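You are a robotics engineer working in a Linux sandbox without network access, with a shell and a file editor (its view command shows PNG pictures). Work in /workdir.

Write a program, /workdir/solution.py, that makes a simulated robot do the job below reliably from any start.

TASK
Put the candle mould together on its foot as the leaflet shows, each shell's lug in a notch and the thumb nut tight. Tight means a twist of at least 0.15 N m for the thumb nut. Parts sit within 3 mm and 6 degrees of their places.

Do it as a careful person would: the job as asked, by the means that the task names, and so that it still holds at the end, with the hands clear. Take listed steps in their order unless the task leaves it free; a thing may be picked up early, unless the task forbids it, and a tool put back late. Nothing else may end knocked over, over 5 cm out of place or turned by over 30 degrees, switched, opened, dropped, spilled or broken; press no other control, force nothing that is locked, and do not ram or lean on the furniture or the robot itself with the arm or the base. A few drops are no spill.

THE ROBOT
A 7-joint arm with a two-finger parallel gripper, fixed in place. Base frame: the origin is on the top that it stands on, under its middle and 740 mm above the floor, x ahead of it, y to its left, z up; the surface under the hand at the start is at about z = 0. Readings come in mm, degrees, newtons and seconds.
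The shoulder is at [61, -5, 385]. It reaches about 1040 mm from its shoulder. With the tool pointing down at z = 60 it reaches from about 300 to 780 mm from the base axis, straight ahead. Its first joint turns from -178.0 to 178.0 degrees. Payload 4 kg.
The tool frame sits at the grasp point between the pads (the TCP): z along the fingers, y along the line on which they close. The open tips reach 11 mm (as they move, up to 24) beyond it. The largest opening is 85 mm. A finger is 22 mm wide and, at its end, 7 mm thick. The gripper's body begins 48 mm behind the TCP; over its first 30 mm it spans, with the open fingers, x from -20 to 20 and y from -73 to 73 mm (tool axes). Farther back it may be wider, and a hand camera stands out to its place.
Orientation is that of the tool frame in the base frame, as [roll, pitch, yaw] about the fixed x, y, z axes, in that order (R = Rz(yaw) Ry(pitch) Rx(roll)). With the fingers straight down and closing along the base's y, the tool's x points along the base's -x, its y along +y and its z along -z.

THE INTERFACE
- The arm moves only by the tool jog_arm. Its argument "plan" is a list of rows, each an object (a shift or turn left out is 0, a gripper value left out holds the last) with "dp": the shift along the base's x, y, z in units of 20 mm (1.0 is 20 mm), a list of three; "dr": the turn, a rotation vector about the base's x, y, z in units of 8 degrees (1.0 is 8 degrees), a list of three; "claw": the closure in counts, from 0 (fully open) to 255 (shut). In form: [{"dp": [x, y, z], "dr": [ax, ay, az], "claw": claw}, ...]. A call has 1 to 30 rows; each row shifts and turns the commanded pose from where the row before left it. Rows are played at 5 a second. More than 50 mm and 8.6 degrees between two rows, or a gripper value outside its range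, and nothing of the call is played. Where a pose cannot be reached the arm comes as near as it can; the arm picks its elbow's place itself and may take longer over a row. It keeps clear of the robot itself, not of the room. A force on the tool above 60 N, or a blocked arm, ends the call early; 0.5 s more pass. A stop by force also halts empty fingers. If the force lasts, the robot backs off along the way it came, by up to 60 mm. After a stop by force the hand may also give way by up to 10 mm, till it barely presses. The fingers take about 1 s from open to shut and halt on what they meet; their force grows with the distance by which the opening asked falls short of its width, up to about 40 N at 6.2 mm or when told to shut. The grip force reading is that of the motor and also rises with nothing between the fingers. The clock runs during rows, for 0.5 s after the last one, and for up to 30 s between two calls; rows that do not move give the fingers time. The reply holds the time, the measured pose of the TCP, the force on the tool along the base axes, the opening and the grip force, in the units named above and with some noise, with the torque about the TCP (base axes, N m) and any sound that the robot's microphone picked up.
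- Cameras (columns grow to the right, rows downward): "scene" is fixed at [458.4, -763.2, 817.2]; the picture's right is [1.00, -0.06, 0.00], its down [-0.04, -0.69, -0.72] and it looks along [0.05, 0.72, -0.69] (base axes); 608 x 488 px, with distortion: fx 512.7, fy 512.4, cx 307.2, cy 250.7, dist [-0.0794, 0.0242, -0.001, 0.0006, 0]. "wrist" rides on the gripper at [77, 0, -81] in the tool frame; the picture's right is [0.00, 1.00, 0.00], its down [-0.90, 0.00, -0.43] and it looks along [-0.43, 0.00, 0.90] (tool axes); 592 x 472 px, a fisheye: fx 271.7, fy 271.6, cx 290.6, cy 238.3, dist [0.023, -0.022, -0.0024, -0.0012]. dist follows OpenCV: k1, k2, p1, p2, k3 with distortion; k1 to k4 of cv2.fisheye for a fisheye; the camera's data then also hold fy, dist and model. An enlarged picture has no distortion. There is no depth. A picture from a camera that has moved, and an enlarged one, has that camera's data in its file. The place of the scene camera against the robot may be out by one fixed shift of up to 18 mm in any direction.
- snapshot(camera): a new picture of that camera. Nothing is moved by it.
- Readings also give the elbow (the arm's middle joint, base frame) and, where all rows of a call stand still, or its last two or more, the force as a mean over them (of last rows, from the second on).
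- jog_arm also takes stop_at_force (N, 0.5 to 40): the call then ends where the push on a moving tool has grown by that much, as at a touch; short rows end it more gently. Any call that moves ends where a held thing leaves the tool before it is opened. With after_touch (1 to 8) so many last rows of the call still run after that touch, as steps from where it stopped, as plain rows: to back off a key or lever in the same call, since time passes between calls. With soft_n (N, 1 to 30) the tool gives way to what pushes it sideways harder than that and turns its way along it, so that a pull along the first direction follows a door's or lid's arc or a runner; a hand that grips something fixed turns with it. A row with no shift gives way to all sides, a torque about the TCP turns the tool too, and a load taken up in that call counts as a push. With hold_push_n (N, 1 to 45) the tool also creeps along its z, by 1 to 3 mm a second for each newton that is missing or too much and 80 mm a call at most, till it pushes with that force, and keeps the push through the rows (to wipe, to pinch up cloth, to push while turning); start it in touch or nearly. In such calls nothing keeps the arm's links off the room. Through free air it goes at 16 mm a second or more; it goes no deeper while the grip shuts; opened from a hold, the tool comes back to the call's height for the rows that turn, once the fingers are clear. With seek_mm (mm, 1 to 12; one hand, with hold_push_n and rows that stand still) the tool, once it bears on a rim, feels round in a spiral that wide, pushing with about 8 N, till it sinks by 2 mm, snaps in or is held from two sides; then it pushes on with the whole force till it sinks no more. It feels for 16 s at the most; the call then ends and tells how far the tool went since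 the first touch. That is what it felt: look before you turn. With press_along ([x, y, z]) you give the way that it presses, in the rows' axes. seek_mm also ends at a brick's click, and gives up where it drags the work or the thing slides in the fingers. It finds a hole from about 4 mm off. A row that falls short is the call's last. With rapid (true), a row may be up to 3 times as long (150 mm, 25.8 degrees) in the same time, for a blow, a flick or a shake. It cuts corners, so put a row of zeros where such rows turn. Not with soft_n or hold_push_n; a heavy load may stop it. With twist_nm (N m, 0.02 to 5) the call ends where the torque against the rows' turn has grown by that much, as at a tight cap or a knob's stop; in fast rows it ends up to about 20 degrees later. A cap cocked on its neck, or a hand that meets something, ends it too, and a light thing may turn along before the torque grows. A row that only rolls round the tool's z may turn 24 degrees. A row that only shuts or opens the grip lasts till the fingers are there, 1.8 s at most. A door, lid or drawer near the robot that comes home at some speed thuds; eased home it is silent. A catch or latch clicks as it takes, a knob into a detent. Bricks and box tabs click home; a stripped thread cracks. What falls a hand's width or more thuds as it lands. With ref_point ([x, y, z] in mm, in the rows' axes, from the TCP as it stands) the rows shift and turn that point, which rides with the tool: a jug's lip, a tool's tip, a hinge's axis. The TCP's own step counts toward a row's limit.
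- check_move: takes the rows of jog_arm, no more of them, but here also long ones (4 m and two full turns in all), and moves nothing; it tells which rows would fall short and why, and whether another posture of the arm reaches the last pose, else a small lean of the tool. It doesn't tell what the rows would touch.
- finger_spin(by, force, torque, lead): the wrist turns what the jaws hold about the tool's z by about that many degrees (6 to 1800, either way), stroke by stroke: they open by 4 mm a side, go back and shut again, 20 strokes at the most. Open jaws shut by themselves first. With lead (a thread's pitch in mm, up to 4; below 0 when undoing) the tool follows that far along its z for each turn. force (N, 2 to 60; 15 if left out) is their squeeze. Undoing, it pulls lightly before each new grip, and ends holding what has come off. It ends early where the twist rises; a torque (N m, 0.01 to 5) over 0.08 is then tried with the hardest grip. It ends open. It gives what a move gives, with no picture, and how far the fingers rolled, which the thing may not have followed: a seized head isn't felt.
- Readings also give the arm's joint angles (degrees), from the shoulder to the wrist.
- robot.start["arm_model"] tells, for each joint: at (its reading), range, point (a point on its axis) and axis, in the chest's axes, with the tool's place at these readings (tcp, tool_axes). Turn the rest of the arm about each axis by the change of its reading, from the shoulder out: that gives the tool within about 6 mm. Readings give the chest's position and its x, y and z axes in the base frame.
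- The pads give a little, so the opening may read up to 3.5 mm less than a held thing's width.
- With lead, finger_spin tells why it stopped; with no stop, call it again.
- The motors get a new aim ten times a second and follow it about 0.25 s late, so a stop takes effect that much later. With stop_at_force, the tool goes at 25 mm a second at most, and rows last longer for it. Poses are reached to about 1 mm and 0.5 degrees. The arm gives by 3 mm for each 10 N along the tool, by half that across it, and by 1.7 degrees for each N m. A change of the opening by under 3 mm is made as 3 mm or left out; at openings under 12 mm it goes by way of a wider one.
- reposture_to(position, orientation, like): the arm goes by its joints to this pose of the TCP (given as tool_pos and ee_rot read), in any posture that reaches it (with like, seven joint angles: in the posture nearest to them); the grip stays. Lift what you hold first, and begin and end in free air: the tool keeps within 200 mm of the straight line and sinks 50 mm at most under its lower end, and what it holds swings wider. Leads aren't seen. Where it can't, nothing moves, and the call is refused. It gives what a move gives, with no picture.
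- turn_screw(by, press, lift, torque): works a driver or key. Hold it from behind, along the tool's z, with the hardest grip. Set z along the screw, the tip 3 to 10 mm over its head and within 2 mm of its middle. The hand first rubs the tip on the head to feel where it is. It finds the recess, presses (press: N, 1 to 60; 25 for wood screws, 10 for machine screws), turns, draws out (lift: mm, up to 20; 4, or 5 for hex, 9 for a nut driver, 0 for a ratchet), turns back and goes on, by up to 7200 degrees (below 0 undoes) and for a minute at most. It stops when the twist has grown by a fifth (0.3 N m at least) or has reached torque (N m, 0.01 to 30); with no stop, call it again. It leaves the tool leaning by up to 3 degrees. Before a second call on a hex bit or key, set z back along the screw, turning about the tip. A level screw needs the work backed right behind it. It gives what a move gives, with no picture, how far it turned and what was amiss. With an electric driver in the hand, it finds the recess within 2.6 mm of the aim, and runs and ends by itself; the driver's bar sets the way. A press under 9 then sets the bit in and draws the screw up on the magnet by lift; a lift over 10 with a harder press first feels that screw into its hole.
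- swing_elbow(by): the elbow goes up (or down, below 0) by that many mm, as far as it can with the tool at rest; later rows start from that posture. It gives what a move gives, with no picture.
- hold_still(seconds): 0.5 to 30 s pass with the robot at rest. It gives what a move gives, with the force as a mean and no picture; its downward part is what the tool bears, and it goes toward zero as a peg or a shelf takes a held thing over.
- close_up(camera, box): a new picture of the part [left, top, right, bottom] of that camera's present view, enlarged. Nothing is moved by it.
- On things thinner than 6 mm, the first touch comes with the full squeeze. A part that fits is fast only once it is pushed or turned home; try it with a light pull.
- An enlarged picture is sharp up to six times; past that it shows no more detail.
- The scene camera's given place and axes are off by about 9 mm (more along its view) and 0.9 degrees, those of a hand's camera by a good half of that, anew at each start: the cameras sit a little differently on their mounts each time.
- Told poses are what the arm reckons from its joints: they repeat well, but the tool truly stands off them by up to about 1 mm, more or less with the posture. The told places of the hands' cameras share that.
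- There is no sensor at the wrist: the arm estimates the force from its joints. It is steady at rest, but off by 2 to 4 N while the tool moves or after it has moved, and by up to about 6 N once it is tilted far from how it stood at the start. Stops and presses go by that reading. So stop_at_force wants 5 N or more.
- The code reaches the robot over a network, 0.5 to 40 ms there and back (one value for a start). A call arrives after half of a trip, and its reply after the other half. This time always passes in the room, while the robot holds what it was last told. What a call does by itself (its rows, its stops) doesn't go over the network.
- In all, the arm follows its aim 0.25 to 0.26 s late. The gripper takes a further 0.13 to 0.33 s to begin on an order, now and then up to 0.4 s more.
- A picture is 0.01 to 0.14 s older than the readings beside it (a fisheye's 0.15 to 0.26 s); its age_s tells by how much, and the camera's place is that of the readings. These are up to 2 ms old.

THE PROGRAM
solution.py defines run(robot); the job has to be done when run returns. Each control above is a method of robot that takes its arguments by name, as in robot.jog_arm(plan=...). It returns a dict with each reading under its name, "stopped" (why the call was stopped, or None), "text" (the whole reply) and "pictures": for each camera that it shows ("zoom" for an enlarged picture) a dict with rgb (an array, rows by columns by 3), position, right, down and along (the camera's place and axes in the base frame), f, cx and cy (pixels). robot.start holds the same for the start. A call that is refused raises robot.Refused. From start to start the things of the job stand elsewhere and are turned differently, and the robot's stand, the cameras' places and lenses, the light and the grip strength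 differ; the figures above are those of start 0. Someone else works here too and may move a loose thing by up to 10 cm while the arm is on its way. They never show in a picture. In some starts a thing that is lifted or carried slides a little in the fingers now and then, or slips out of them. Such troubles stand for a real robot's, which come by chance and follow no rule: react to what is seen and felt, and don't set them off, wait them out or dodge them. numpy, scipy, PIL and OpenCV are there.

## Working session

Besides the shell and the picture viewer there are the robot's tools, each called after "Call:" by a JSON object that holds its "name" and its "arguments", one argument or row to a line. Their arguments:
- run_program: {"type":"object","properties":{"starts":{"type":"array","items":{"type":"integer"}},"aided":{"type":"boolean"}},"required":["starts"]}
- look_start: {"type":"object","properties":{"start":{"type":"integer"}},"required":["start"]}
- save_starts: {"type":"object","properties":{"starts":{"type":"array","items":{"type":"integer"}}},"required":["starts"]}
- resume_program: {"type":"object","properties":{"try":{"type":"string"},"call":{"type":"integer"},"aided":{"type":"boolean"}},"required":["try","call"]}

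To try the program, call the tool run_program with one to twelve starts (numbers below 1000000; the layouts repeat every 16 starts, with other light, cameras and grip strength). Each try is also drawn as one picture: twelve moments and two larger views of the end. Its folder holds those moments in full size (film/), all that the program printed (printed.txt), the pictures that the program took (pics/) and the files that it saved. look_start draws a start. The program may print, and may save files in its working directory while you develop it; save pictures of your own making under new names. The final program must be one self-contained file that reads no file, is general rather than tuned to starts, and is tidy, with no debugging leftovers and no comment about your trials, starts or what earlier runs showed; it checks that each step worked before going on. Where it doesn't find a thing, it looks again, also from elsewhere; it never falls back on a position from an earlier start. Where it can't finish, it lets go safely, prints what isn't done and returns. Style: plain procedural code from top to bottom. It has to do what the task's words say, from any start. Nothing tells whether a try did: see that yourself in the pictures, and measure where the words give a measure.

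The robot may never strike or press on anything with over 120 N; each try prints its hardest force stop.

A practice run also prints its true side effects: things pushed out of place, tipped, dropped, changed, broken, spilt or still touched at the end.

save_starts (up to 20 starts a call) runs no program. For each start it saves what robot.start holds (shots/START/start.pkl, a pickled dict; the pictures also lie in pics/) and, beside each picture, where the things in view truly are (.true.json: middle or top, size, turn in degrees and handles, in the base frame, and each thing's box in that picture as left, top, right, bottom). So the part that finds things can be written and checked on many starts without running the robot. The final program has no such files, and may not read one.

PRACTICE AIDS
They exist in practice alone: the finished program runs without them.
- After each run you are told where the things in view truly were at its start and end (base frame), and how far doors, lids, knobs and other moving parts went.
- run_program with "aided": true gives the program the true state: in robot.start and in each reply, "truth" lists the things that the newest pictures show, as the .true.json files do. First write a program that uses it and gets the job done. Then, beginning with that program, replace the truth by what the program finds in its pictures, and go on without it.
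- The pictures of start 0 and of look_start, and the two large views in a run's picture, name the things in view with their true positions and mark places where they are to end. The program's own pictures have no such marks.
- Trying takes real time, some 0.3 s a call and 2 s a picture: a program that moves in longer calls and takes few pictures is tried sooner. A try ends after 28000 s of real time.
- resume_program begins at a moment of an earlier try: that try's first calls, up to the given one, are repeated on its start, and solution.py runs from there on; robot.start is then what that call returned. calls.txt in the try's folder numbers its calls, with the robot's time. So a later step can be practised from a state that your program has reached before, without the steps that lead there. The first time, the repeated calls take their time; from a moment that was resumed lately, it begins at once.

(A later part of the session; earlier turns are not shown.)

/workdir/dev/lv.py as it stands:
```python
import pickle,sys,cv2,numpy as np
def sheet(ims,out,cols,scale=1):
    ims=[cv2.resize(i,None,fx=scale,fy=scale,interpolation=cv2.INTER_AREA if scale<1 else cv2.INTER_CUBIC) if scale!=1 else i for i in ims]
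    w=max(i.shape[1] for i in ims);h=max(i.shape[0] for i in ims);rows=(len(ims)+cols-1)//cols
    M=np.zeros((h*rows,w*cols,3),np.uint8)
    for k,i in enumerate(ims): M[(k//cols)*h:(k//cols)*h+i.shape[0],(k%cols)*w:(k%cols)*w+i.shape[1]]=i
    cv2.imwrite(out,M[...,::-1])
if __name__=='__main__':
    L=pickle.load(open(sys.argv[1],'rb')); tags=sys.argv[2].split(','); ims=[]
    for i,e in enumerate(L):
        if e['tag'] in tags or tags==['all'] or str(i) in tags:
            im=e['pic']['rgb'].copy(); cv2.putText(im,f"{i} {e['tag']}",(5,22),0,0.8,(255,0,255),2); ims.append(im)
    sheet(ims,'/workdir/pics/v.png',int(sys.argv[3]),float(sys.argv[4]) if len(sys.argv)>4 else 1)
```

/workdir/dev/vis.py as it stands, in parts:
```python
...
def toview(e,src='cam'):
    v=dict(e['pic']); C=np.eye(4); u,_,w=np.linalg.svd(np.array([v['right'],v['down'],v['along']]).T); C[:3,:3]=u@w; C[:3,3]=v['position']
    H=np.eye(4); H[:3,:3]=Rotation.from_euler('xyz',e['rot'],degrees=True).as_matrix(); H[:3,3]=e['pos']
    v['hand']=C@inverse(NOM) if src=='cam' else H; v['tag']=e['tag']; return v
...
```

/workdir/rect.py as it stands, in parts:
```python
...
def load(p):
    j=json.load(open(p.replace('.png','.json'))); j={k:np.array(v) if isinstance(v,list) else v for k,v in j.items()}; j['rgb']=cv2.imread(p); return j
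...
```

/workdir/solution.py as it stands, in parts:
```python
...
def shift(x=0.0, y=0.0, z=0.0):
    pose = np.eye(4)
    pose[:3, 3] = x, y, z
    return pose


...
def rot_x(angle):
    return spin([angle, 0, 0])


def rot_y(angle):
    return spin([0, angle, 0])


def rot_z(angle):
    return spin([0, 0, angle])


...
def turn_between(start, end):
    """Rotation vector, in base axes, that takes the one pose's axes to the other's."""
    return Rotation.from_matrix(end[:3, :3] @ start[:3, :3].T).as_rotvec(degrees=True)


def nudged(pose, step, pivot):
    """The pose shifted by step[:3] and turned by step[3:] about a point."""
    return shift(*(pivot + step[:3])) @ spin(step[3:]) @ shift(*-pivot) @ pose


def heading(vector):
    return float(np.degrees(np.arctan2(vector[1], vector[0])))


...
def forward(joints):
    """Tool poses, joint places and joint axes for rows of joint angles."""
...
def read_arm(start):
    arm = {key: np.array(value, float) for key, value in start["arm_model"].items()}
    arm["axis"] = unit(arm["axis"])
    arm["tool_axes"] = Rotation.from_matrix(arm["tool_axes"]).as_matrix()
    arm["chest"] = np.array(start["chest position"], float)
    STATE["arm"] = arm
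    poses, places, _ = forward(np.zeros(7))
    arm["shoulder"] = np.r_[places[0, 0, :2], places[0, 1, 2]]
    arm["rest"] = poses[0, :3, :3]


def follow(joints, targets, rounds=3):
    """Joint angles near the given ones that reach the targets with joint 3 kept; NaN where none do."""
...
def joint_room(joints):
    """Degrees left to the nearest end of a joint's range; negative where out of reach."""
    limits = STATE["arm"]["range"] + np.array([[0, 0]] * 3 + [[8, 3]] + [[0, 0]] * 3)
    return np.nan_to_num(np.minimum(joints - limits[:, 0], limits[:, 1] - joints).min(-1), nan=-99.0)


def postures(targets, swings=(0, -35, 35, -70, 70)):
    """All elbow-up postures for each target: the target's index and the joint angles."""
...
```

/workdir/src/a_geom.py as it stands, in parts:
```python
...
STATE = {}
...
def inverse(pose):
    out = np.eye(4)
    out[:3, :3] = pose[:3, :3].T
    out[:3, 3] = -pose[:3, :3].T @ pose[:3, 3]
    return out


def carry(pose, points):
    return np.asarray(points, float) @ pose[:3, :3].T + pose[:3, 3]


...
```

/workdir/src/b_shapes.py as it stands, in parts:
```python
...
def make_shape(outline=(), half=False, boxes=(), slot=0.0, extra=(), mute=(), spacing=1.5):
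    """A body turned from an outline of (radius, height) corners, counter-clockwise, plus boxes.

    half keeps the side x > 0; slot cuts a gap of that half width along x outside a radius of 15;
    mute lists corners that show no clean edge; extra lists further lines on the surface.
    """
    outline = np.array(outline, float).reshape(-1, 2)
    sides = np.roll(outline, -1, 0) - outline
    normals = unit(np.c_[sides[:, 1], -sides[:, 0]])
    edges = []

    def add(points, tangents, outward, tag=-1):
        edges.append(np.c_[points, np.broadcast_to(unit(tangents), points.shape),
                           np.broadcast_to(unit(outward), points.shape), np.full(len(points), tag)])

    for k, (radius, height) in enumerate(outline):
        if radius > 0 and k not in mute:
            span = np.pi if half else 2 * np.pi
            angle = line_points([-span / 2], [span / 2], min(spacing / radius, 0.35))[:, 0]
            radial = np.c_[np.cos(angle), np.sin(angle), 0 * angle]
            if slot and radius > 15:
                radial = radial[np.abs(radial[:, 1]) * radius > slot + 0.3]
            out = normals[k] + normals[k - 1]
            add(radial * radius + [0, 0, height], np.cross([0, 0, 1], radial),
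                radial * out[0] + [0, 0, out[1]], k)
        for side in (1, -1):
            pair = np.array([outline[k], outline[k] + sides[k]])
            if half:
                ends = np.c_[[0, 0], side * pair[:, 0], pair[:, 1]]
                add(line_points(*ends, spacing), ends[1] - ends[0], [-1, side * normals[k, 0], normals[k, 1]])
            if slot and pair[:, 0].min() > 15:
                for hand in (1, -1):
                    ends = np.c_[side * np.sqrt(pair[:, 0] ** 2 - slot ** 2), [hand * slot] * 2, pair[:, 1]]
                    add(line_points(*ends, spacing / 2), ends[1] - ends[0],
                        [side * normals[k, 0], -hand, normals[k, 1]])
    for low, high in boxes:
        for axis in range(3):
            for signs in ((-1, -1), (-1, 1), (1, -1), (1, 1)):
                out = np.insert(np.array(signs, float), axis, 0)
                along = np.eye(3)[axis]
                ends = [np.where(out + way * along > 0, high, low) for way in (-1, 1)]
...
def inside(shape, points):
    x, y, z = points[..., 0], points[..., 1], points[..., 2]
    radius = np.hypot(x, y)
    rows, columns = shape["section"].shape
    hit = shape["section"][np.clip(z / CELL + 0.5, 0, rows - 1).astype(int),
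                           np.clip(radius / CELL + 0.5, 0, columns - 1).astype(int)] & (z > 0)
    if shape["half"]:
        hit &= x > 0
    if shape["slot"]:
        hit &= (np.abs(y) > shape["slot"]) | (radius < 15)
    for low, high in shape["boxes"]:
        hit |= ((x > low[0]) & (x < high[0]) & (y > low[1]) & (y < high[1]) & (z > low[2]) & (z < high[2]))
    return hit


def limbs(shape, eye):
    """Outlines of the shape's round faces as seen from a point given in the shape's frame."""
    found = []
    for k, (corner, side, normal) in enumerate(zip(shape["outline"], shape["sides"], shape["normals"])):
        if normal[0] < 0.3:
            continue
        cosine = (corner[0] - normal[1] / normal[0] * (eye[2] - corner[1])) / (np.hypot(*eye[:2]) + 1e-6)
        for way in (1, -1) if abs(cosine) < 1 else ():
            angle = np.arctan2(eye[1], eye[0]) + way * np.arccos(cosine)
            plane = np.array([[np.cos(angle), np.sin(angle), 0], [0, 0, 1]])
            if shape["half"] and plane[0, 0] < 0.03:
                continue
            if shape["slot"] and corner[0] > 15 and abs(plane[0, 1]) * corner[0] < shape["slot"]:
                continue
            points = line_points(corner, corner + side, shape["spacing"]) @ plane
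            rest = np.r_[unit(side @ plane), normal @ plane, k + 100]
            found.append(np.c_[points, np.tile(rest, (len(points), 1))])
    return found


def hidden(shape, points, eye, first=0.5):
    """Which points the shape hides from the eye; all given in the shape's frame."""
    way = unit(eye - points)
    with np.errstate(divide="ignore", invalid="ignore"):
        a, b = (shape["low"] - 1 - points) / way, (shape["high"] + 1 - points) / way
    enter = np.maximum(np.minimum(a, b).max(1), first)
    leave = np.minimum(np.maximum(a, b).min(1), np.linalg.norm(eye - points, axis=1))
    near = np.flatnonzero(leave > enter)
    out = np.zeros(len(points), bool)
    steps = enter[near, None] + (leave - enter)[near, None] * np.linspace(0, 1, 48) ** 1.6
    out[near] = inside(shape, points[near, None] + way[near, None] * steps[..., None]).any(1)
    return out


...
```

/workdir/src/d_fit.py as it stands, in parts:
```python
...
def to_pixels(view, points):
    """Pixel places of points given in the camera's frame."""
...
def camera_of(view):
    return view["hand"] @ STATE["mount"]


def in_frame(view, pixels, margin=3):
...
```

View /workdir/pics/v.png

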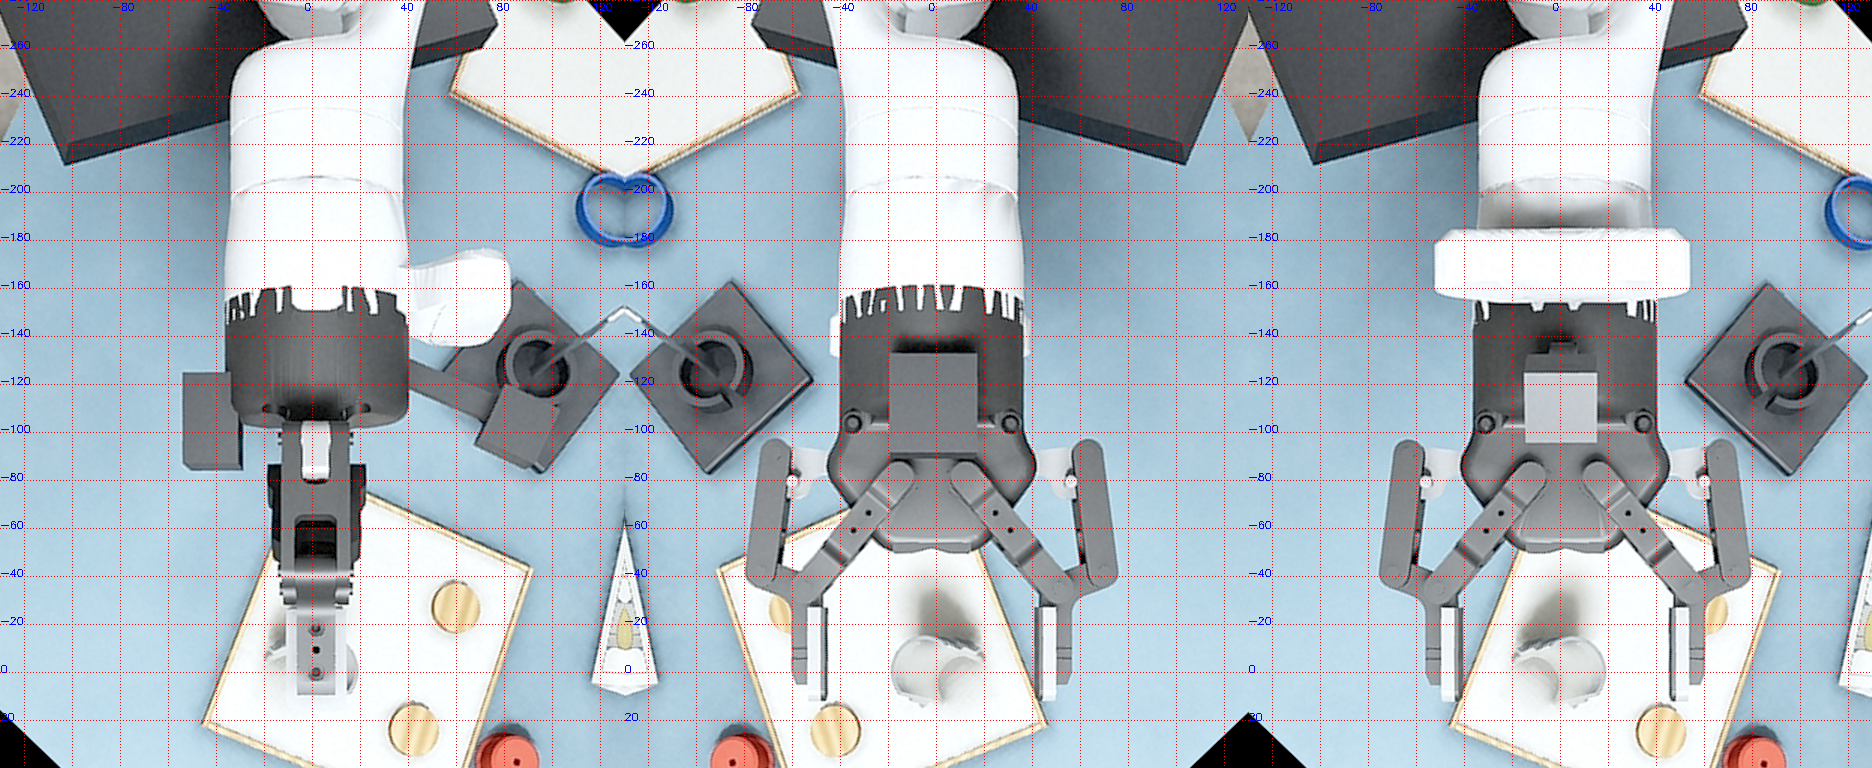

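View /workdir/pics/v2.png

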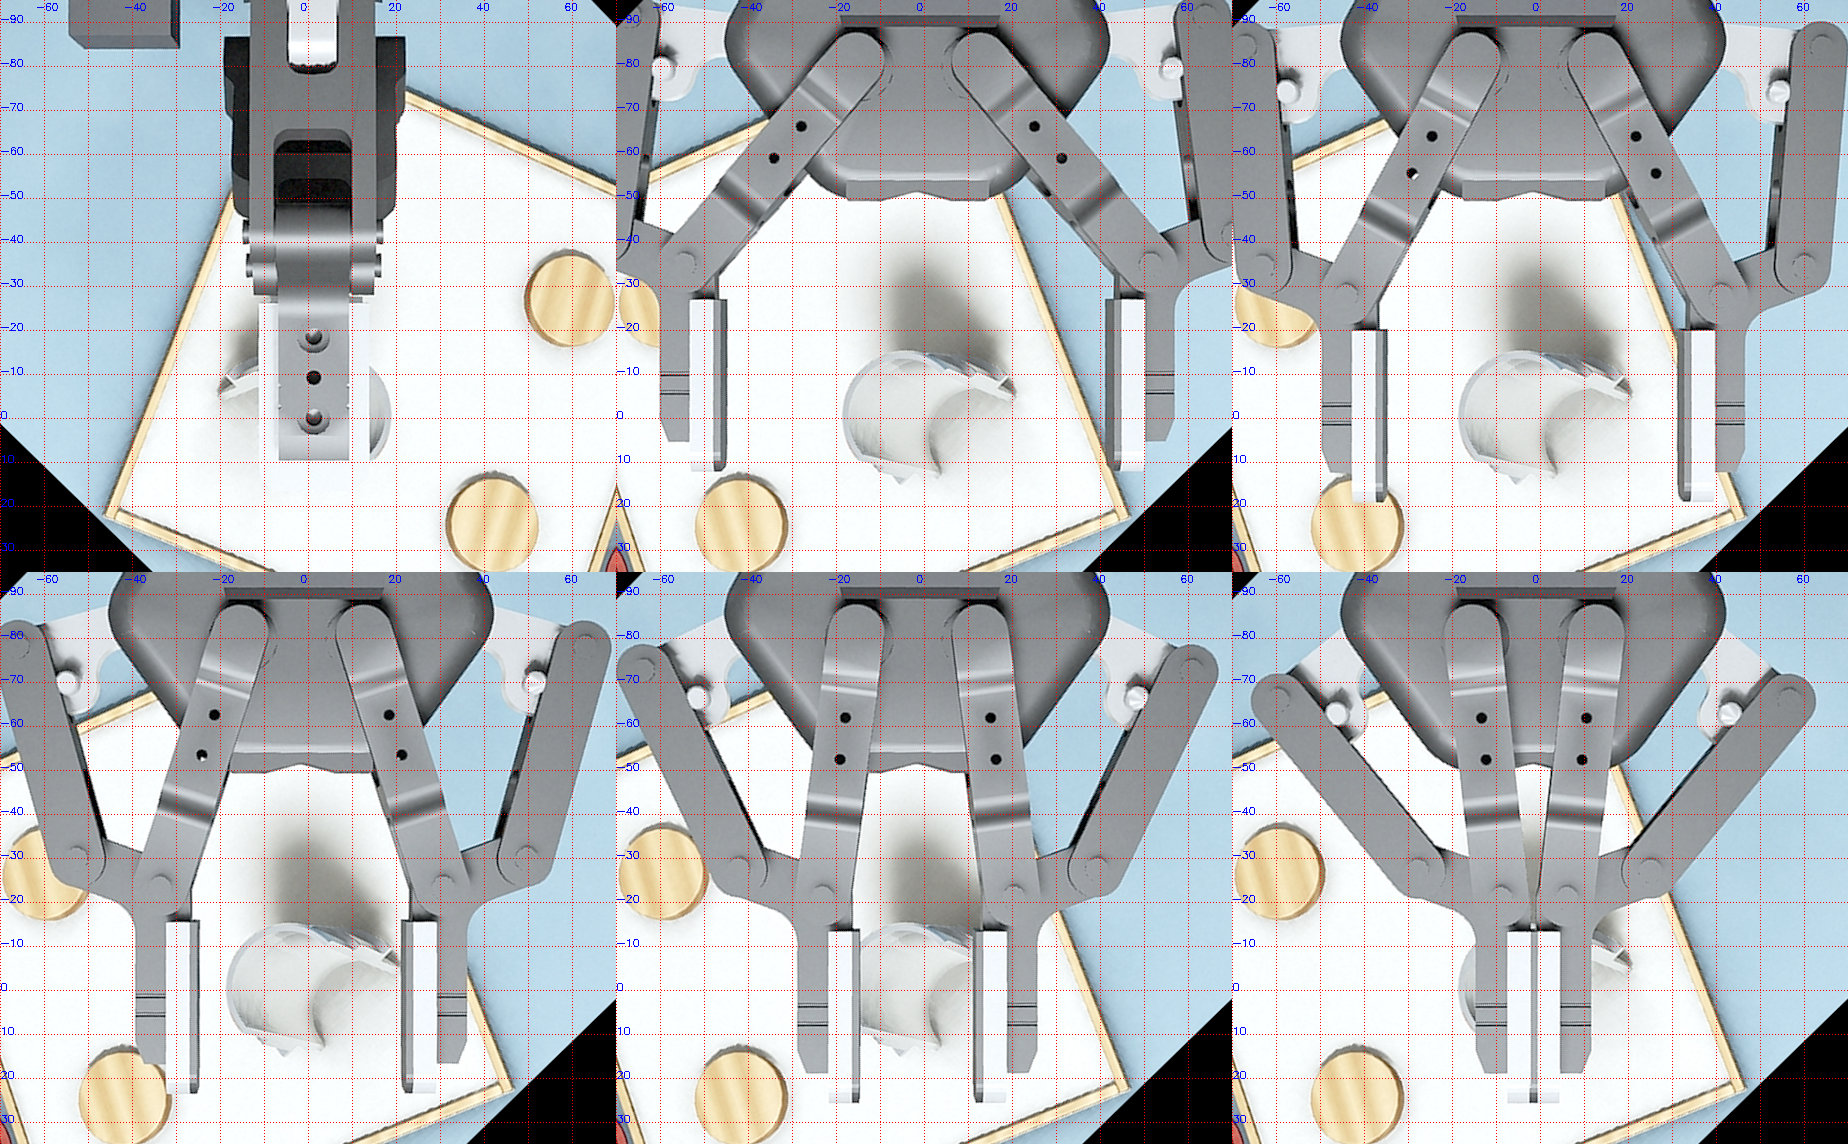

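```bash
cd /workdir; cat >> dev/vis.py <<'E'
def ortho(v,z,rng,s,grid=50):
    X,Y=np.meshgrid(np.arange(rng[0],rng[1],1/s),np.arange(rng[3],rng[2],-1/s)); P=np.stack([X,Y,0*X+z],-1)
    u=to_pixels(v,carry(inverse(camera_of(v)),P)).astype('f4'); im=cv2.remap(v['rgb'],u[...,0],u[...,1],cv2.INTER_CUBIC)
    if grid:
        for a in range(int(np.ceil(rng[0]/grid))*grid,int(rng[1]),grid): x=int((a-rng[0])*s); im[::4,x]=(255,0,0); cv2.putText(im,str(a),(x-8,10),0,.33,(255,255,0))
        for a in range(int(np.floor(rng[2]/grid)+1)*grid,int(rng[3]),grid): x=int((rng[3]-a)*s); im[x,::4]=(255,0,0); cv2.putText(im,str(a),(0,x),0,.35,(255,255,0))
    return im
E
cat > dev/m3.py <<'E'
for f in ('src/a_geom.py','src/b_shapes.py','src/d_fit.py','dev/vis.py'): exec(open('/workdir/'+f).read())
L=pickle.load(open('runs/008_start9/log.pkl','rb')); STATE['mount']=pickle.load(open('dev/mount9_cam.pkl','rb'))
V=[toview(e) for e in L if e['tag']=='ped']
sheet([(255*(ortho(v,103,(-250,250,-200,200),1.2)/255.)**.6).astype('u1') for v in V],'pics/v.png',3)
E
python3 dev/m3.py
```

```text
(no output)
```

View /workdir/pics/v.png

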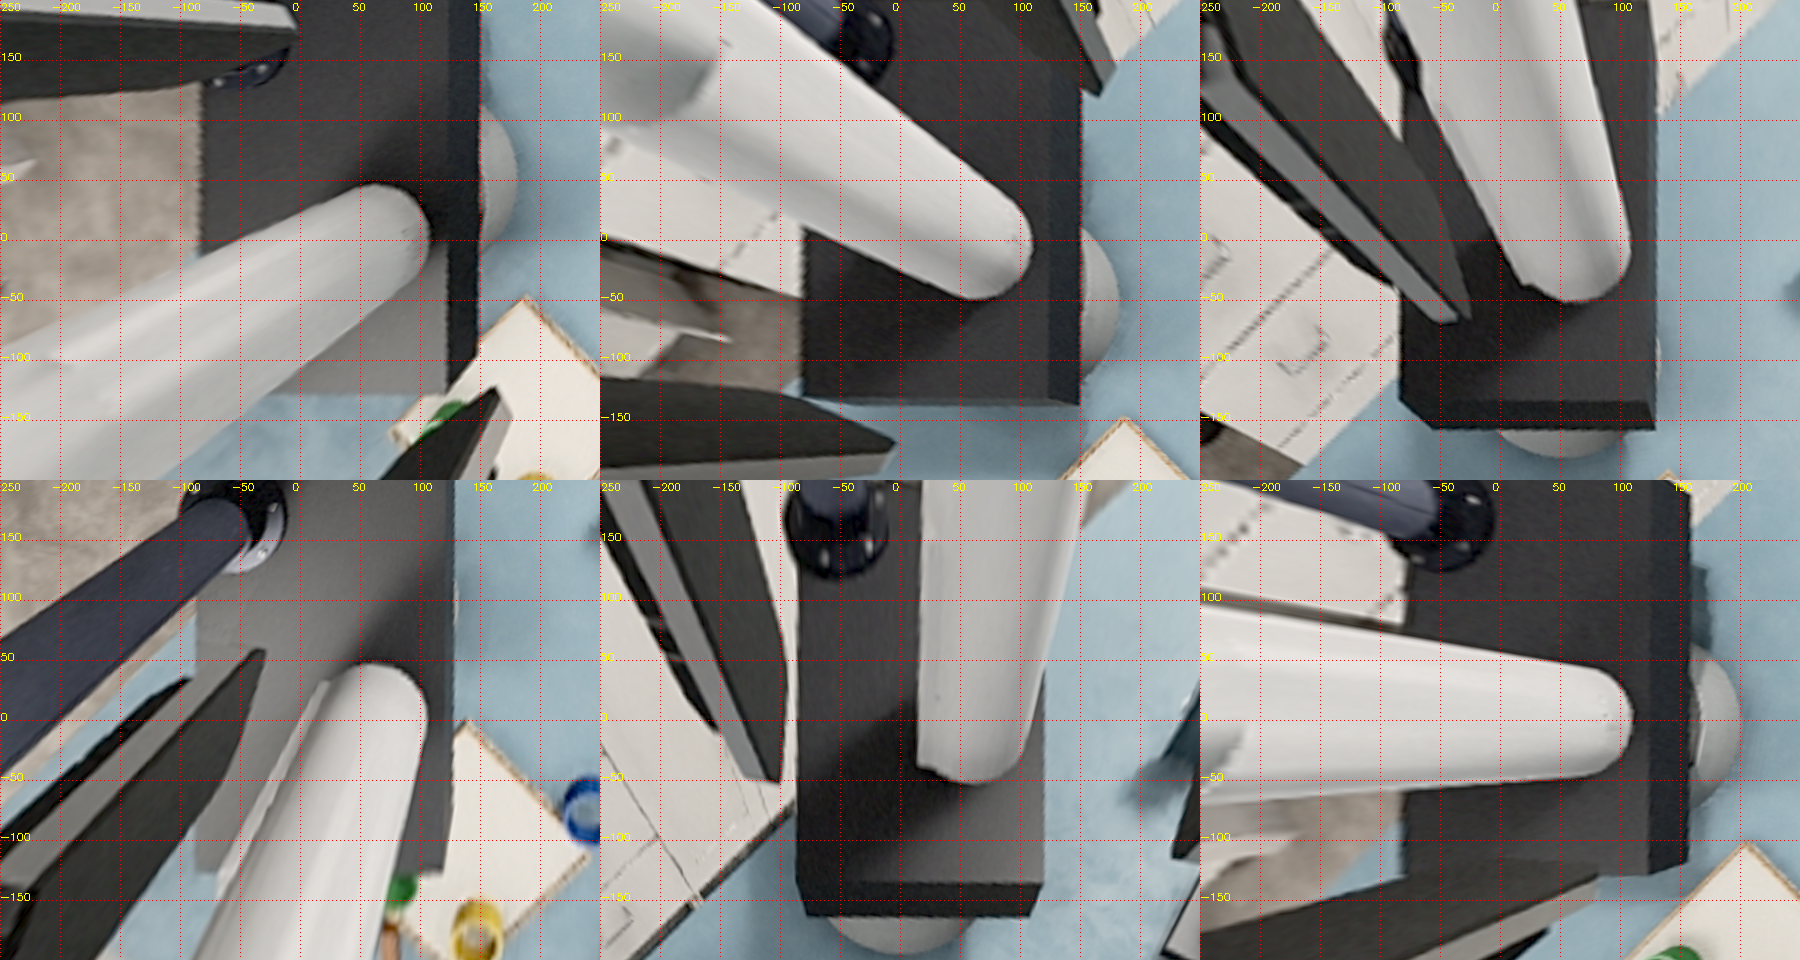

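```bash
cd /workdir
cat > src/f_space.py <<'E'

# ---------------------------------------------------------------- keeping clear

def tip_reach(width):
    """How far the finger tips reach beyond the TCP at this opening."""
    return np.sqrt(57.15 ** 2 - (width / 2 - 5.2) ** 2) - 32.5


def hand_boxes(width):
    """The hand as boxes (place in the tool frame, half sizes), the fingers first."""
    def between(low, high):
        return shift(*np.add(low, high) / 2), np.abs(np.subtract(high, low)) / 2

    def link(start, end, half_x, half_y):
        way = np.subtract(end, start)
        place = shift(0, *np.add(start, end) / 2) @ rot_x(-np.degrees(np.arctan2(*way)))
        return place, np.array([half_x, half_y, np.linalg.norm(way) / 2 + 5])

    tip, gap = tip_reach(width), width / 2
    crank = np.radians(48 * (1 - width / 85))
    boxes = []
    for side in (1, -1):
        knuckle = (side * (gap + 8), tip - 48.5)
        heel = (side * (gap + 26), tip - 53.5)
        boxes += [between((-11, side * gap, tip - 37.5), (11, side * (gap + 7), tip)),
                  between((-7.5, side * (gap + 7), tip - 44), (7.5, side * (gap + 13.5), tip - 6.5)),
                  link(knuckle, heel, 14, 6.5), link((side * 13.2, -81), knuckle, 18, 6),
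                  link((side * (30.6 + 32 * np.cos(crank - 0.1)), -87.5 + 32 * np.sin(crank - 0.1)), heel, 13.5, 7)]
    return boxes + [between((-19, -24, -66), (19, 24, -48)), between((-22, -43, -104), (22, 43, -66)),
                    between((-55, -18, -126), (-30, 18, -83)), between((38, -8, -131), (75, 8, -104)),
                    between((66, -16, -121), (103, 16, -82)), between((38, -47, -177), (85, 47, -135))]


def box_points(half, spacing):
    grid = np.stack(np.meshgrid(*(np.linspace(-h, h, int(np.ceil(2 * h / spacing)) + 1) for h in half)), -1)
    grid = grid.reshape(-1, 3)
    return grid[(np.abs(grid) > half - 1e-6).any(1)]


def hand_points(width):
    """Groups of points on the hand, each with the radius that they stand for."""
    store = STATE.setdefault("hand points", {})
    width = round(min(width, 85))
    if width not in store:
        boxes = hand_boxes(width)
        store[width] = [(carry(place, box_points(half, 7.5 if k < 11 else 10)), 0.0 if k < 10 else 1.0)
                        for k, (place, half) in enumerate(boxes)]
        store[width].append((np.c_[np.zeros((9, 2)), np.linspace(-122, -310, 9)], 44.0))
    return store[width]


def block(place, low, high, margin, name=""):
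    return {"name": name, "back": inverse(place), "middle": np.add(low, high) / 2,
            "half": np.subtract(high, low) / 2, "margin": margin}


def post(place, radius, low, high, margin, name="", half=False):
    return {"name": name, "back": inverse(place), "radius": radius, "span": (low, high),
            "cut": half, "margin": margin}


def gap_to(obstacle, points):
    """Distance from points to an obstacle, less the margin that is to be kept from it."""
    local = carry(obstacle["back"], points)
    if "field" in obstacle:
        cells = np.clip(local / obstacle["cell"], 0, np.array(obstacle["field"].shape) - 1)
        beyond = np.linalg.norm(local - cells * obstacle["cell"], axis=-1)
        within = ndimage.map_coordinates(obstacle["field"], np.moveaxis(cells, -1, 0), order=1)
        return np.hypot(within, beyond) - obstacle["margin"]
    if "radius" in obstacle:
        x, y, z = local[..., 0], local[..., 1], local[..., 2]
        aside = np.hypot(x, y) - obstacle["radius"]
        if obstacle["cut"]:
            aside = np.maximum(aside, -x)
        apart = [aside, np.maximum(obstacle["span"][0] - z, z - obstacle["span"][1])]
    else:
        apart = [np.abs(local[..., k] - obstacle["middle"][k]) - obstacle["half"][k] for k in range(3)]
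    outside = np.sqrt(sum(np.maximum(a, 0) ** 2 for a in apart))
    return outside + np.minimum(np.maximum.reduce(apart), 0) - obstacle["margin"]


def clearance(poses, groups, obstacles, enough=15.0):
    """Least gap, up to enough, between the obstacles and the groups of points at each pose."""
    least = np.full(len(poses), enough)
    middles = np.array([(points.min(0) + points.max(0)) / 2 for points, _ in groups])
    sizes = np.array([np.linalg.norm(points - middle, axis=1).max() + radius
                      for (points, radius), middle in zip(groups, middles)])
    turns = poses[:, :3, :3].transpose(0, 2, 1)
    middles = middles @ turns + poses[:, None, :3, 3]
    for obstacle in obstacles:
        rough = gap_to(obstacle, middles) - sizes
        for k in np.flatnonzero(rough.min(0, initial=enough) < enough):
            near = np.flatnonzero((rough[:, k] < least) & (least >= 0))
            if len(near):
                points, radius = groups[k]
                gaps = gap_to(obstacle, points @ turns[near] + poses[near, None, :3, 3]).min(1) - radius
                least[near] = np.minimum(least[near], gaps)
    return least


def own_stand():
    """The robot's pedestal, mast and first link."""
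    return [block(np.eye(4), (-88, -132, 56), (122, 214, 101), 8, "stand"),
            post(np.eye(4), 116, 0, 60, 5, "stand"), post(shift(-50, 165), 46, 100, 1500, 15, "stand"),
            post(shift(*STATE["arm"]["shoulder"][:2]), 56, 100, 440, 15, "stand")]


def table_top(margin):
    return block(np.eye(4), (-3000, -3000, -200), (3000, 3000, 0), margin, "table")


def arm_clearance(joints, obstacles):
    """Least gap between the arm's links and the obstacles, and between the hand and the upper arm."""
    poses, places, _ = forward(joints)
    shoulder, elbow, wrist = places[:, 1], places[:, 3], places[:, 5]
    links = np.stack([shoulder + share * (elbow - shoulder) for share in (0.5, 0.75, 1.0)]
                     + [elbow + share * (wrist - elbow) for share in (0.2, 0.4, 0.6, 0.8, 1.0)], 1)
    least = np.min([gap_to(obstacle, links).min(1) for obstacle in obstacles], 0) - 62
    upper = np.stack([shoulder + share * (elbow - shoulder) for share in np.linspace(0, 0.7, 7)], 1)
    hand = np.array([[0, 0, 0], [0, 0, -70], [65, 0, -100], [50, 0, -155], [0, 0, -150], [0, 0, -230]])
    hand = hand @ poses[:, :3, :3].transpose(0, 2, 1) + poses[:, None, :3, 3]
    return np.minimum(least, np.linalg.norm(hand[:, :, None] - upper[:, None], axis=3).min((1, 2)) - 120)

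E
cat > src/g_motion.py <<'E'

# ---------------------------------------------------------------- moving

def call(name, **arguments):
    """Runs a control of the robot and keeps its readings."""
    reply = getattr(STATE["robot"], name)(**arguments)
    if "tool_pos" in reply:
        STATE["reading"] = reply
    return reply


def told_pose():
    pose = shift(*STATE["reading"]["tool_pos"])
    pose[:3, :3] = Rotation.from_euler("xyz", STATE["reading"]["ee_rot"], degrees=True).as_matrix()
    return pose


def hand_pose():
    """The tool's pose, brought into line with the pose that the last picture was given."""
    told = told_pose()
    return nudged(told, STATE["bias"], told[:3, 3])


def joints_now():
    return np.array(STATE["reading"]["joint angles"], float)


def opening():
    return float(STATE["reading"]["gripper_width"])


def rows_to(target, speed):
    here = hand_pose()
    way, turn = target[:3, 3] - here[:3, 3], turn_between(here, target)
    count = int(max(1, np.ceil(np.linalg.norm(way) * 5 / speed), np.ceil(np.linalg.norm(turn) / 5)))
    count = min(count, 27)
    return [{"dp": (way / count / 20).tolist(), "dr": (turn / count / 8).tolist()}] * count


def move_to(target, speed=100.0, **guards):
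    """A straight move; tells whether it ran to its end."""
    return not call("jog_arm", plan=rows_to(target, speed) + [{"dp": [0, 0, 0]}] * 2, **guards)["stopped"]


def settle_at(target, speed=60.0, within=0.15, **guards):
    """A straight move, repeated until the hand stands exactly at the target."""
    for _ in range(4):
        if not move_to(target, speed, **guards):
            return False
        here = hand_pose()
        if np.linalg.norm(here[:3, 3] - target[:3, 3]) < within and np.linalg.norm(turn_between(here, target)) < within:
            break
    return True


def set_opening(width):
    counts = np.interp(width, [0, 11.2, 25.3, 45.1, 65.1, 85], [255, 220, 180, 120, 60, 0])
    call("jog_arm", plan=[{"claw": int(round(counts))}, {"dp": [0, 0, 0]}])


def moving_points():
    """Points of the hand and of what it holds."""
    groups = list(hand_points(opening()))
    if STATE["held"]:
        name, place = STATE["held"]
        groups.append((carry(place, SHAPES[name]["edges"][::6, :3]), 0.0))
    return groups


def way_is_clear(stops, obstacles, margin):
    """Whether the arm may go by its joints from stop to stop; the margin fades towards both ends."""
    path = np.vstack([np.linspace(a, b, 2 + int(np.abs(b - a).max() / 1.5)) for a, b in zip(stops, stops[1:])])
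    poses = forward(path)[0]
    gaps = clearance(poses, moving_points(), obstacles, margin)
    from_ends = [np.linalg.norm(poses[:, :3, 3] - poses[k, :3, 3], axis=1) / 4 + min(gaps[k], 3) - 1 for k in (0, -1)]
    return ((gaps >= np.minimum(margin, np.minimum(*from_ends))).all()
            and arm_clearance(path, obstacles).min() > min(0, arm_clearance(path[:1], obstacles)[0]) - 5)


def raised(joints, height):
    """The posture with the tool's TCP brought up to at least that height, or as near as may be."""
    pose = forward(joints)[0]
    rise = max(height - pose[0, 2, 3], 0)
    out = joints[None]
    for _ in range(int(rise / 40) + 1):
        pose[0, 2, 3] += rise / (int(rise / 40) + 1)
        higher = follow(out, pose)
        out = higher if joint_room(higher)[0] > 0 else out - [0, 3, 0, 0, 0, 0, 0]
    return out[0]


def route_to(goal, obstacles):
    """Stops of a clear way in joint space from here to the goal posture, or None."""
    start = joints_now()
    routes = [[start, goal]]
    for height in (200, 260, 330, 420):
        out, back = raised(start, height), raised(goal, height)
        routes += [[start, out, goal], [start, back, goal], [start, out, back, goal]]
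    for lift, elbow in ((15, 95), (5, 70)):
        out, back = (np.r_[q[0], lift, q[2], elbow, q[4:]] for q in (raised(start, 300), raised(goal, 300)))
        routes.append([start, raised(start, 300), out, back, raised(goal, 300), goal])
    return next((route for route in routes if way_is_clear(route, obstacles, 25.0)), None)


def run_leg(start, end):
    """One leg by the joints, cut into pieces short enough to stay near a straight line."""
    poses = forward(np.linspace(start, end, 15))[0]
    places = poses[:, :3, 3]
    bulge = np.linalg.norm(places - np.linspace(places[0], places[-1], 15), axis=1).max()
    sag = min(places[0, 2], places[-1, 2]) - places[:, 2].min()
    span = np.abs(end - start).max()
    if span < 0.5:
        return True
    if bulge < 110 and sag < 30:
        try:
            angles = Rotation.from_matrix(poses[-1, :3, :3]).as_euler("xyz", degrees=True)
            reply = call("reposture_to", position=places[-1].tolist(), orientation=angles.tolist(), like=end.tolist())
            return not reply["stopped"]
        except STATE["robot"].Refused as refusal:
            trace("refused", refusal)
            if span < 25:
                return False
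    return run_leg(start, (start + end) / 2) and run_leg((start + end) / 2, end)


def travel(goal, obstacles):
    """Takes the arm through free air to a posture; tells whether it got there."""
    route = route_to(goal, obstacles)
    if route is None:
        trace("no route")
        return False
    return all(run_leg(start, end) for start, end in zip(route, route[1:]))


def posture_cost(joints, before=None):
    """Low for plain postures far from the joints' ends and from a straight wrist."""
    before = joints_now() if before is None else before
    return (np.abs(joints[..., 2]) / 25 + np.maximum(18 - joint_room(joints), 0) / 3
            + np.maximum(22 - np.abs(joints[..., 5]), 0) / 3 + np.abs(joints - before).max(-1) / 70
            + np.abs(joints - before).sum(-1) / 300)


# ---------------------------------------------------------------- looking

MOUNT = np.array([[0, -0.9026, -0.4305, 77], [1, 0, 0, 0], [0, -0.4305, 0.9026, -82], [0, 0, 0, 1]])
MOUNT[:3, :3] = Rotation.from_matrix(MOUNT[:3, :3]).as_matrix()


def as_view(picture):
    """A picture of the hand camera with the hand's pose and the fingers that stand in the way."""
    camera = shift(*picture["position"])
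    axes = np.array([picture["right"], picture["down"], picture["along"]], float).T
    camera[:3, :3] = Rotation.from_matrix(axes).as_matrix()
    hand, told = camera @ inverse(MOUNT), told_pose()
    STATE["bias"] = np.r_[hand[:3, 3] - told[:3, 3], turn_between(told, hand)]
    view = dict(picture, hand=hand, width=opening())
    view["blockers"] = finger_blockers(hand, opening())
    keep_view(view)
    return view


def finger_blockers(hand, width):
    return [({"low": -half, "high": half, "plain": True}, hand @ place) for place, half in hand_boxes(width)[:12]]


def snapshot():
    return as_view(call("snapshot", camera="wrist")["pictures"]["wrist"])


def zoom_on(points, margin=0.0):
    """An enlarged picture that takes in these points with a margin in mm, or None if out of view."""
    lens = STATE["lens"]
    local = carry(inverse(hand_pose() @ STATE["mount"]), np.atleast_2d(points))
    pixels = to_pixels(lens, local)
    middle = (pixels.min(0) + pixels.max(0)) / 2
    if not in_frame(lens, middle, 25):
        return None
    half = max(np.ptp(pixels, axis=0).max() / 2 + margin * lens["f"] / np.linalg.norm(local, axis=1).min(), 20)
    rows, columns = lens["rgb"].shape[:2]
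    box = np.clip(np.r_[middle - half, middle + half], 0, [columns, rows] * 2)
    return as_view(call("close_up", camera="wrist", box=[int(v) for v in box])["pictures"]["zoom"])


def eye_poses(point, distances, slants, azimuths, aims=(0,)):
    """Hand poses whose camera looks at the point from those sides; aim turns the view off the point."""
    poses = [shift(*point) @ rot_z(azimuth) @ rot_y(slant) @ shift(z=distance) @ rot_z(90) @ rot_x(180 + aim)
             @ rot_z(180) @ inverse(STATE["mount"])
             for distance in distances for slant in slants for azimuth in azimuths for aim in aims]
    return np.array(poses)

E
python3 - <<'E'
import re
p='/workdir/src/b_shapes.py'; s=open(p).read()
s=s.replace("""    near = np.flatnonzero(leave > enter)
""","""    if "plain" in shape:
        return leave > enter
    near = np.flatnonzero(leave > enter)
""")
s=s.replace("radial = radial[np.abs(radial[:, 1]) * radius > slot + 0.3]","radial = radial[np.abs(radial[:, 1]) > slot + 0.01]")
s=s.replace("ends = np.c_[side * np.sqrt(pair[:, 0] ** 2 - slot ** 2), [hand * slot] * 2, pair[:, 1]]","ends = np.c_[side * np.sqrt(1 - slot ** 2) * pair[:, 0], hand * slot * pair[:, 0], pair[:, 1]]")
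s=s.replace('hit &= (np.abs(y) > shape["slot"]) | (radius < 15)','hit &= (np.abs(y) > shape["slot"] * radius) | (radius < 15)')
s=s.replace('abs(plane[0, 1]) * corner[0] < shape["slot"]','abs(plane[0, 1]) < shape["slot"]')
s=s.replace("slot cuts a gap of that half width along x outside a radius of 15;","slot is the sine of the half angle of two notches on the x axis;")
open(p,'w').write(s)
E
cat > dev/hooks.py <<'E'

import pickle as _pk
_LOG=[]
def trace(*a):
    print('[%.0f]'%STATE['reading']['time'],*[np.round(x,2).tolist() if isinstance(x,(np.ndarray,float,np.floating)) else x for x in a],flush=True)
def keep_view(view):
    _LOG.append({'pic':{k:v for k,v in view.items() if k not in('blockers','slopes')},'tag':STATE.get('tag',''),'pos':STATE['reading']['tool_pos'],'rot':STATE['reading']['ee_rot'],'q':STATE['reading']['joint angles'],'mount':STATE['mount'].copy(),'t':STATE['reading']['time']})
def save_log(): _pk.dump(_LOG,open('log.pkl','wb'))
def begin(robot):
    STATE.clear(); STATE.update(robot=robot,reading=robot.start,held=None,bias=np.zeros(6),mount=MOUNT.copy(),lens=robot.start['pictures']['wrist']); read_arm(robot.start)
def truth_pose(t): return shift(t['centre'][0],t['centre'][1],t['foot_top_z'][0])@rot_z(t['yaw'])
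def truth_obstacles(truth,skip=()):
    ob=own_stand()+[table_top(1.0)]
    for t in truth:
        if t['name'] in skip: continue
        if 'size' not in t: ob.append(post(shift(*t['centre'][:2]),95,0,70,0)); continue
        P=truth_pose(t); h=np.array(t['size'])/2
        if 'leaflet' in t['name']: ob+=[block(P@shift(0,-96,0)@rot_x(-28),(-210,-2,0),(210,4,302),15),block(P,(-210,-96,0),(210,96,4),5)]
        elif 'foot' in t['name']: ob+=[block(P,(-58,-58,0),(58,58,12),2),post(P,31,0,30,1),post(P,2.5,0,162,3)]
        else: ob.append(block(P,(-h[0],-h[1],0),(h[0],h[1],2*h[2]),3))
    return ob
E
cat > dev/e3.py <<'E'
SHAPES={}
def look(P,dist,slant,az,ob,spread=40):
    H=eye_poses(P,[dist],[slant],az+np.arange(-spread,spread+1,10),(0,10,20,-10,-20))
    H=H[clearance(H,hand_points(opening()),ob)>8]
    if not len(H): return False
    i,q=postures(H); ok=arm_clearance(q,ob)>0; i,q=i[ok],q[ok]
    for k in np.argsort(posture_cost(q))[:3]:
        if travel(q[k],ob): call('jog_arm',plan=[{}]*2); return True
    return False
def run(robot):
    begin(robot); T=robot.start['truth']; ob=truth_obstacles(T); N={t['name']:t for t in T}
    try:
        P=truth_pose(N['mould foot']); y=heading(P[:3,3])
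        for d,s,az in ((330,15,0),(300,40,90),(210,50,90),(200,55,180),(330,50,200),(220,45,270),(230,30,0)):
            if look(carry(P,[0,0,80]),d,s,y+az,ob):
                STATE['tag']='foot'; zoom_on(carry(P,[0,0,20]),50); zoom_on(carry(P,[0,0,150]),20); trace('bias',STATE['bias'])
        H=hand_pose()
        for d in ([0,0,30],[.3,0,0],[0,.3,0],[0,0,.3],[-.6,0,0],[10,0,0],[-10,0,0],[0,0,0]):
            H=shift(*d)@H; move_to(H); trace(d,'err',hand_pose()[:3,3]-H[:3,3],turn_between(H,hand_pose()),STATE['reading']['wrist_force'])
        for t in T:
            n=t['name']
            if 'size' not in t or n in('mould foot','candle mould leaflet') or 'tray' in n: continue
            c=np.array(t['centre']); y=heading(c)
            if n=='mould shell': vs=[(210,55,t['yaw']+a) for a in (0,100,180)]
            else: vs=[(150,12,y),(150,50,y+100),(170,68,y+180),(170,68,y)]
            for d,s,az in vs:
                ok=look(c,d,s,az,ob,70); trace(n,d,s,ok)
                if ok: STATE['tag']=n; zoom_on(c,max(t['size'])*.55+9)
    finally: save_log()
E
cat src/[a-g]*.py dev/hooks.py dev/e3.py > solution.py; python3 - <<'E'
exec(open('/workdir/solution.py').read())
STATE['mount']=MOUNT; np.set_printoptions(suppress=True,precision=2)
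print(eye_poses([0,0,0],[200],[25.5],[0],(0,10)))
E
```

```text
[[[  1.    -0.    -0.     9.1 ]
  [ -0.    -1.    -0.     0.  ]
  [ -0.    -0.    -1.    98.52]
  [  0.     0.     0.     1.  ]]

 [[  0.98  -0.    -0.17  -3.97]
  [ -0.    -1.     0.     0.  ]
  [ -0.17  -0.    -0.98 113.14]
  [  0.     0.     0.     1.  ]]]
```

Call:
{"name": "run_program", "arguments": {
  "starts": [3],
  "aided": true
}}

```text
start 3: the program ran to its end; ended at 223 s after 150 calls; force stops 0; side effects: daisy tee is still touched; picture: runs/009_start3/film.png
truly, at the start (base frame, mm): mould foot middle [322.0, 211.0, 81.0], turned 153.0 degrees; seal plug middle [230.0, 407.0, 19.0], turned 167.0 degrees; mould shell middle [143.0, 323.0, 55.0], turned -35.0 degrees; mould shell middle [403.0, 469.0, 55.0], turned 128.0 degrees; wide blue band middle [322.0, -159.0, 12.0], turned -92.0 degrees; narrow yellow band middle [326.0, -59.0, 12.0], turned -92.0 degrees; pouring collar middle [226.0, -247.0, 11.0], turned -164.0 degrees; wick bar middle [226.0, -55.0, 10.0], turned -92.0 degrees; thumb nut middle [345.0, 550.0, 9.0], turned -100.0 degrees; candle mould leaflet middle [536.0, 136.0, 133.0], turned -90.0 degrees; shell tray middle [289.0, 433.0, 7.0], turned -88.0 degrees
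truly, at the end (base frame, mm): mould foot middle [322.0, 211.0, 81.0], turned 153.0 degrees; seal plug middle [230.0, 407.0, 19.0], turned 167.0 degrees; mould shell middle [143.0, 323.0, 55.0], turned -35.0 degrees; mould shell middle [403.0, 469.0, 55.0], turned 128.0 degrees; wide blue band middle [322.0, -159.0, 12.0], turned -92.0 degrees; narrow yellow band middle [326.0, -59.0, 12.0], turned -92.0 degrees; pouring collar middle [226.0, -247.0, 11.0], turned -164.0 degrees; wick bar middle [226.0, -55.0, 10.0], turned -92.0 degrees; thumb nut middle [345.0, 550.0, 9.0], turned -100.0 degrees; pink daisy t-shirt middle [296.0, 713.0, 32.0], its own corners (two of the hem, then the upper outer ends) [[301.0, 634.0, 1.0], [292.0, 706.0, 1.0], [394.0, 762.0, 1.0], [219.0, 658.0, 1.0]], the middle of its top edge [318.0, 797.0, 5.0], 21% lying open; shell tray middle [289.0, 433.0, 7.0], turned -88.0 degrees
[6] bias [0.46, 0.76, -0.18, -0.0, -0.04, 0.01]
[8] bias [0.31, 0.64, -0.03, 0.01, -0.0, -0.01]
[11] bias [0.49, 0.29, 0.06, -0.04, 0.0, 0.04]
[16] bias [1.02, 0.68, -0.18, -0.01, -0.02, 0.01]
[27] bias [0.15, 0.97, 0.24, -0.04, -0.04, 0.03]
[29] bias [0.32, 1.23, 0.04, 0.01, 0.01, 0.06]
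[42] bias [0.73, 0.32, 0.11, 0.03, 0.02, 0.0]
[43] [0, 0, 30] err [0.5, 0.2, 0.1] [0.0, 0.0, 0.0] [-1.1, -0.1, -1.5]
[44] [0.3, 0, 0] err [0.2, 0.1, -0.1] [0.0, 0.0, 0.0] [-1.1, -0.1, -1.6]
[46] [0, 0.3, 0] err [0.2, -0.2, -0.1] [0.0, 0.0, 0.0] [-1.1, -0.1, -1.5]
[47] [0, 0, 0.3] err [0.2, -0.1, -0.4] [0.0, 0.0, 0.0] [-1.1, -0.1, -1.5]
[48] [-0.6, 0, 0] err [-0.6, 0.0, 0.0] [0.0, 0.0, 0.0] [-1.1, -0.1, -1.7]
[49] [10, 0, 0] err [0.3, -0.4, 0.1] [0.0, 0.0, 0.0] [-1.5, 0.0, -1.3]
[50] [-10, 0, 0] err [0.0, 0.1, 0.0] [0.0, 0.0, 0.0] [-0.7, 0.0, -0.9]
[51] [0, 0, 0] err [0.0, 0.1, 0.0] [0.0, 0.0, 0.0] [-0.8, 0.0, -0.9]
[54] seal plug 150 12 True
[59] seal plug 150 50 True
[59] seal plug 170 68 False
[64] seal plug 170 68 True
[70] mould shell 210 55 True
[72] mould shell 210 55 True
[74] mould shell 210 55 True
[78] mould shell 210 55 True
[82] mould shell 210 55 True
[89] mould shell 210 55 True
[108] wide blue band 150 12 True
[116] wide blue band 150 50 True
[120] wide blue band 170 68 True
[126] wide blue band 170 68 True
[138] narrow yellow band 150 12 True
[151] narrow yellow band 150 50 True
[155] narrow yellow band 170 68 True
[158] narrow yellow band 170 68 True
[172] pouring collar 150 12 True
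[181] pouring collar 150 50 True
[184] pouring collar 170 68 True
[188] pouring collar 170 68 True
[188] wick bar 150 12 False
[191] wick bar 150 50 True
[196] wick bar 170 68 True
[199] wick bar 170 68 True
[208] thumb nut 150 12 True
[212] thumb nut 150 50 True
[218] thumb nut 170 68 True
[223] thumb nut 170 68 True
```

```bash
cd /workdir; R=$(ls -d runs/* | tail -1); echo $R; head -22 $R/printed.txt | cut -c1-170; python3 dev/lv.py $R/log.pkl all 9 0.36
```

```text
runs/009_start3
[6] bias [0.46, 0.76, -0.18, -0.0, -0.04, 0.01]
[8] bias [0.31, 0.64, -0.03, 0.01, -0.0, -0.01]
[11] bias [0.49, 0.29, 0.06, -0.04, 0.0, 0.04]
[16] bias [1.02, 0.68, -0.18, -0.01, -0.02, 0.01]
[27] bias [0.15, 0.97, 0.24, -0.04, -0.04, 0.03]
[29] bias [0.32, 1.23, 0.04, 0.01, 0.01, 0.06]
[42] bias [0.73, 0.32, 0.11, 0.03, 0.02, 0.0]
[43] [0, 0, 30] err [0.5, 0.2, 0.1] [0.0, 0.0, 0.0] [-1.1, -0.1, -1.5]
[44] [0.3, 0, 0] err [0.2, 0.1, -0.1] [0.0, 0.0, 0.0] [-1.1, -0.1, -1.6]
[46] [0, 0.3, 0] err [0.2, -0.2, -0.1] [0.0, 0.0, 0.0] [-1.1, -0.1, -1.5]
[47] [0, 0, 0.3] err [0.2, -0.1, -0.4] [0.0, 0.0, 0.0] [-1.1, -0.1, -1.5]
[48] [-0.6, 0, 0] err [-0.6, 0.0, 0.0] [0.0, 0.0, 0.0] [-1.1, -0.1, -1.7]
[49] [10, 0, 0] err [0.3, -0.4, 0.1] [0.0, 0.0, 0.0] [-1.5, 0.0, -1.3]
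[50] [-10, 0, 0] err [0.0, 0.1, 0.0] [0.0, 0.0, 0.0] [-0.7, 0.0, -0.9]
[51] [0, 0, 0] err [0.0, 0.1, 0.0] [0.0, 0.0, 0.0] [-0.8, 0.0, -0.9]
[54] seal plug 150 12 True
[59] seal plug 150 50 True
[59] seal plug 170 68 False
[64] seal plug 170 68 True
[70] mould shell 210 55 True
[72] mould shell 210 55 True
[74] mould shell 210 55 True
```

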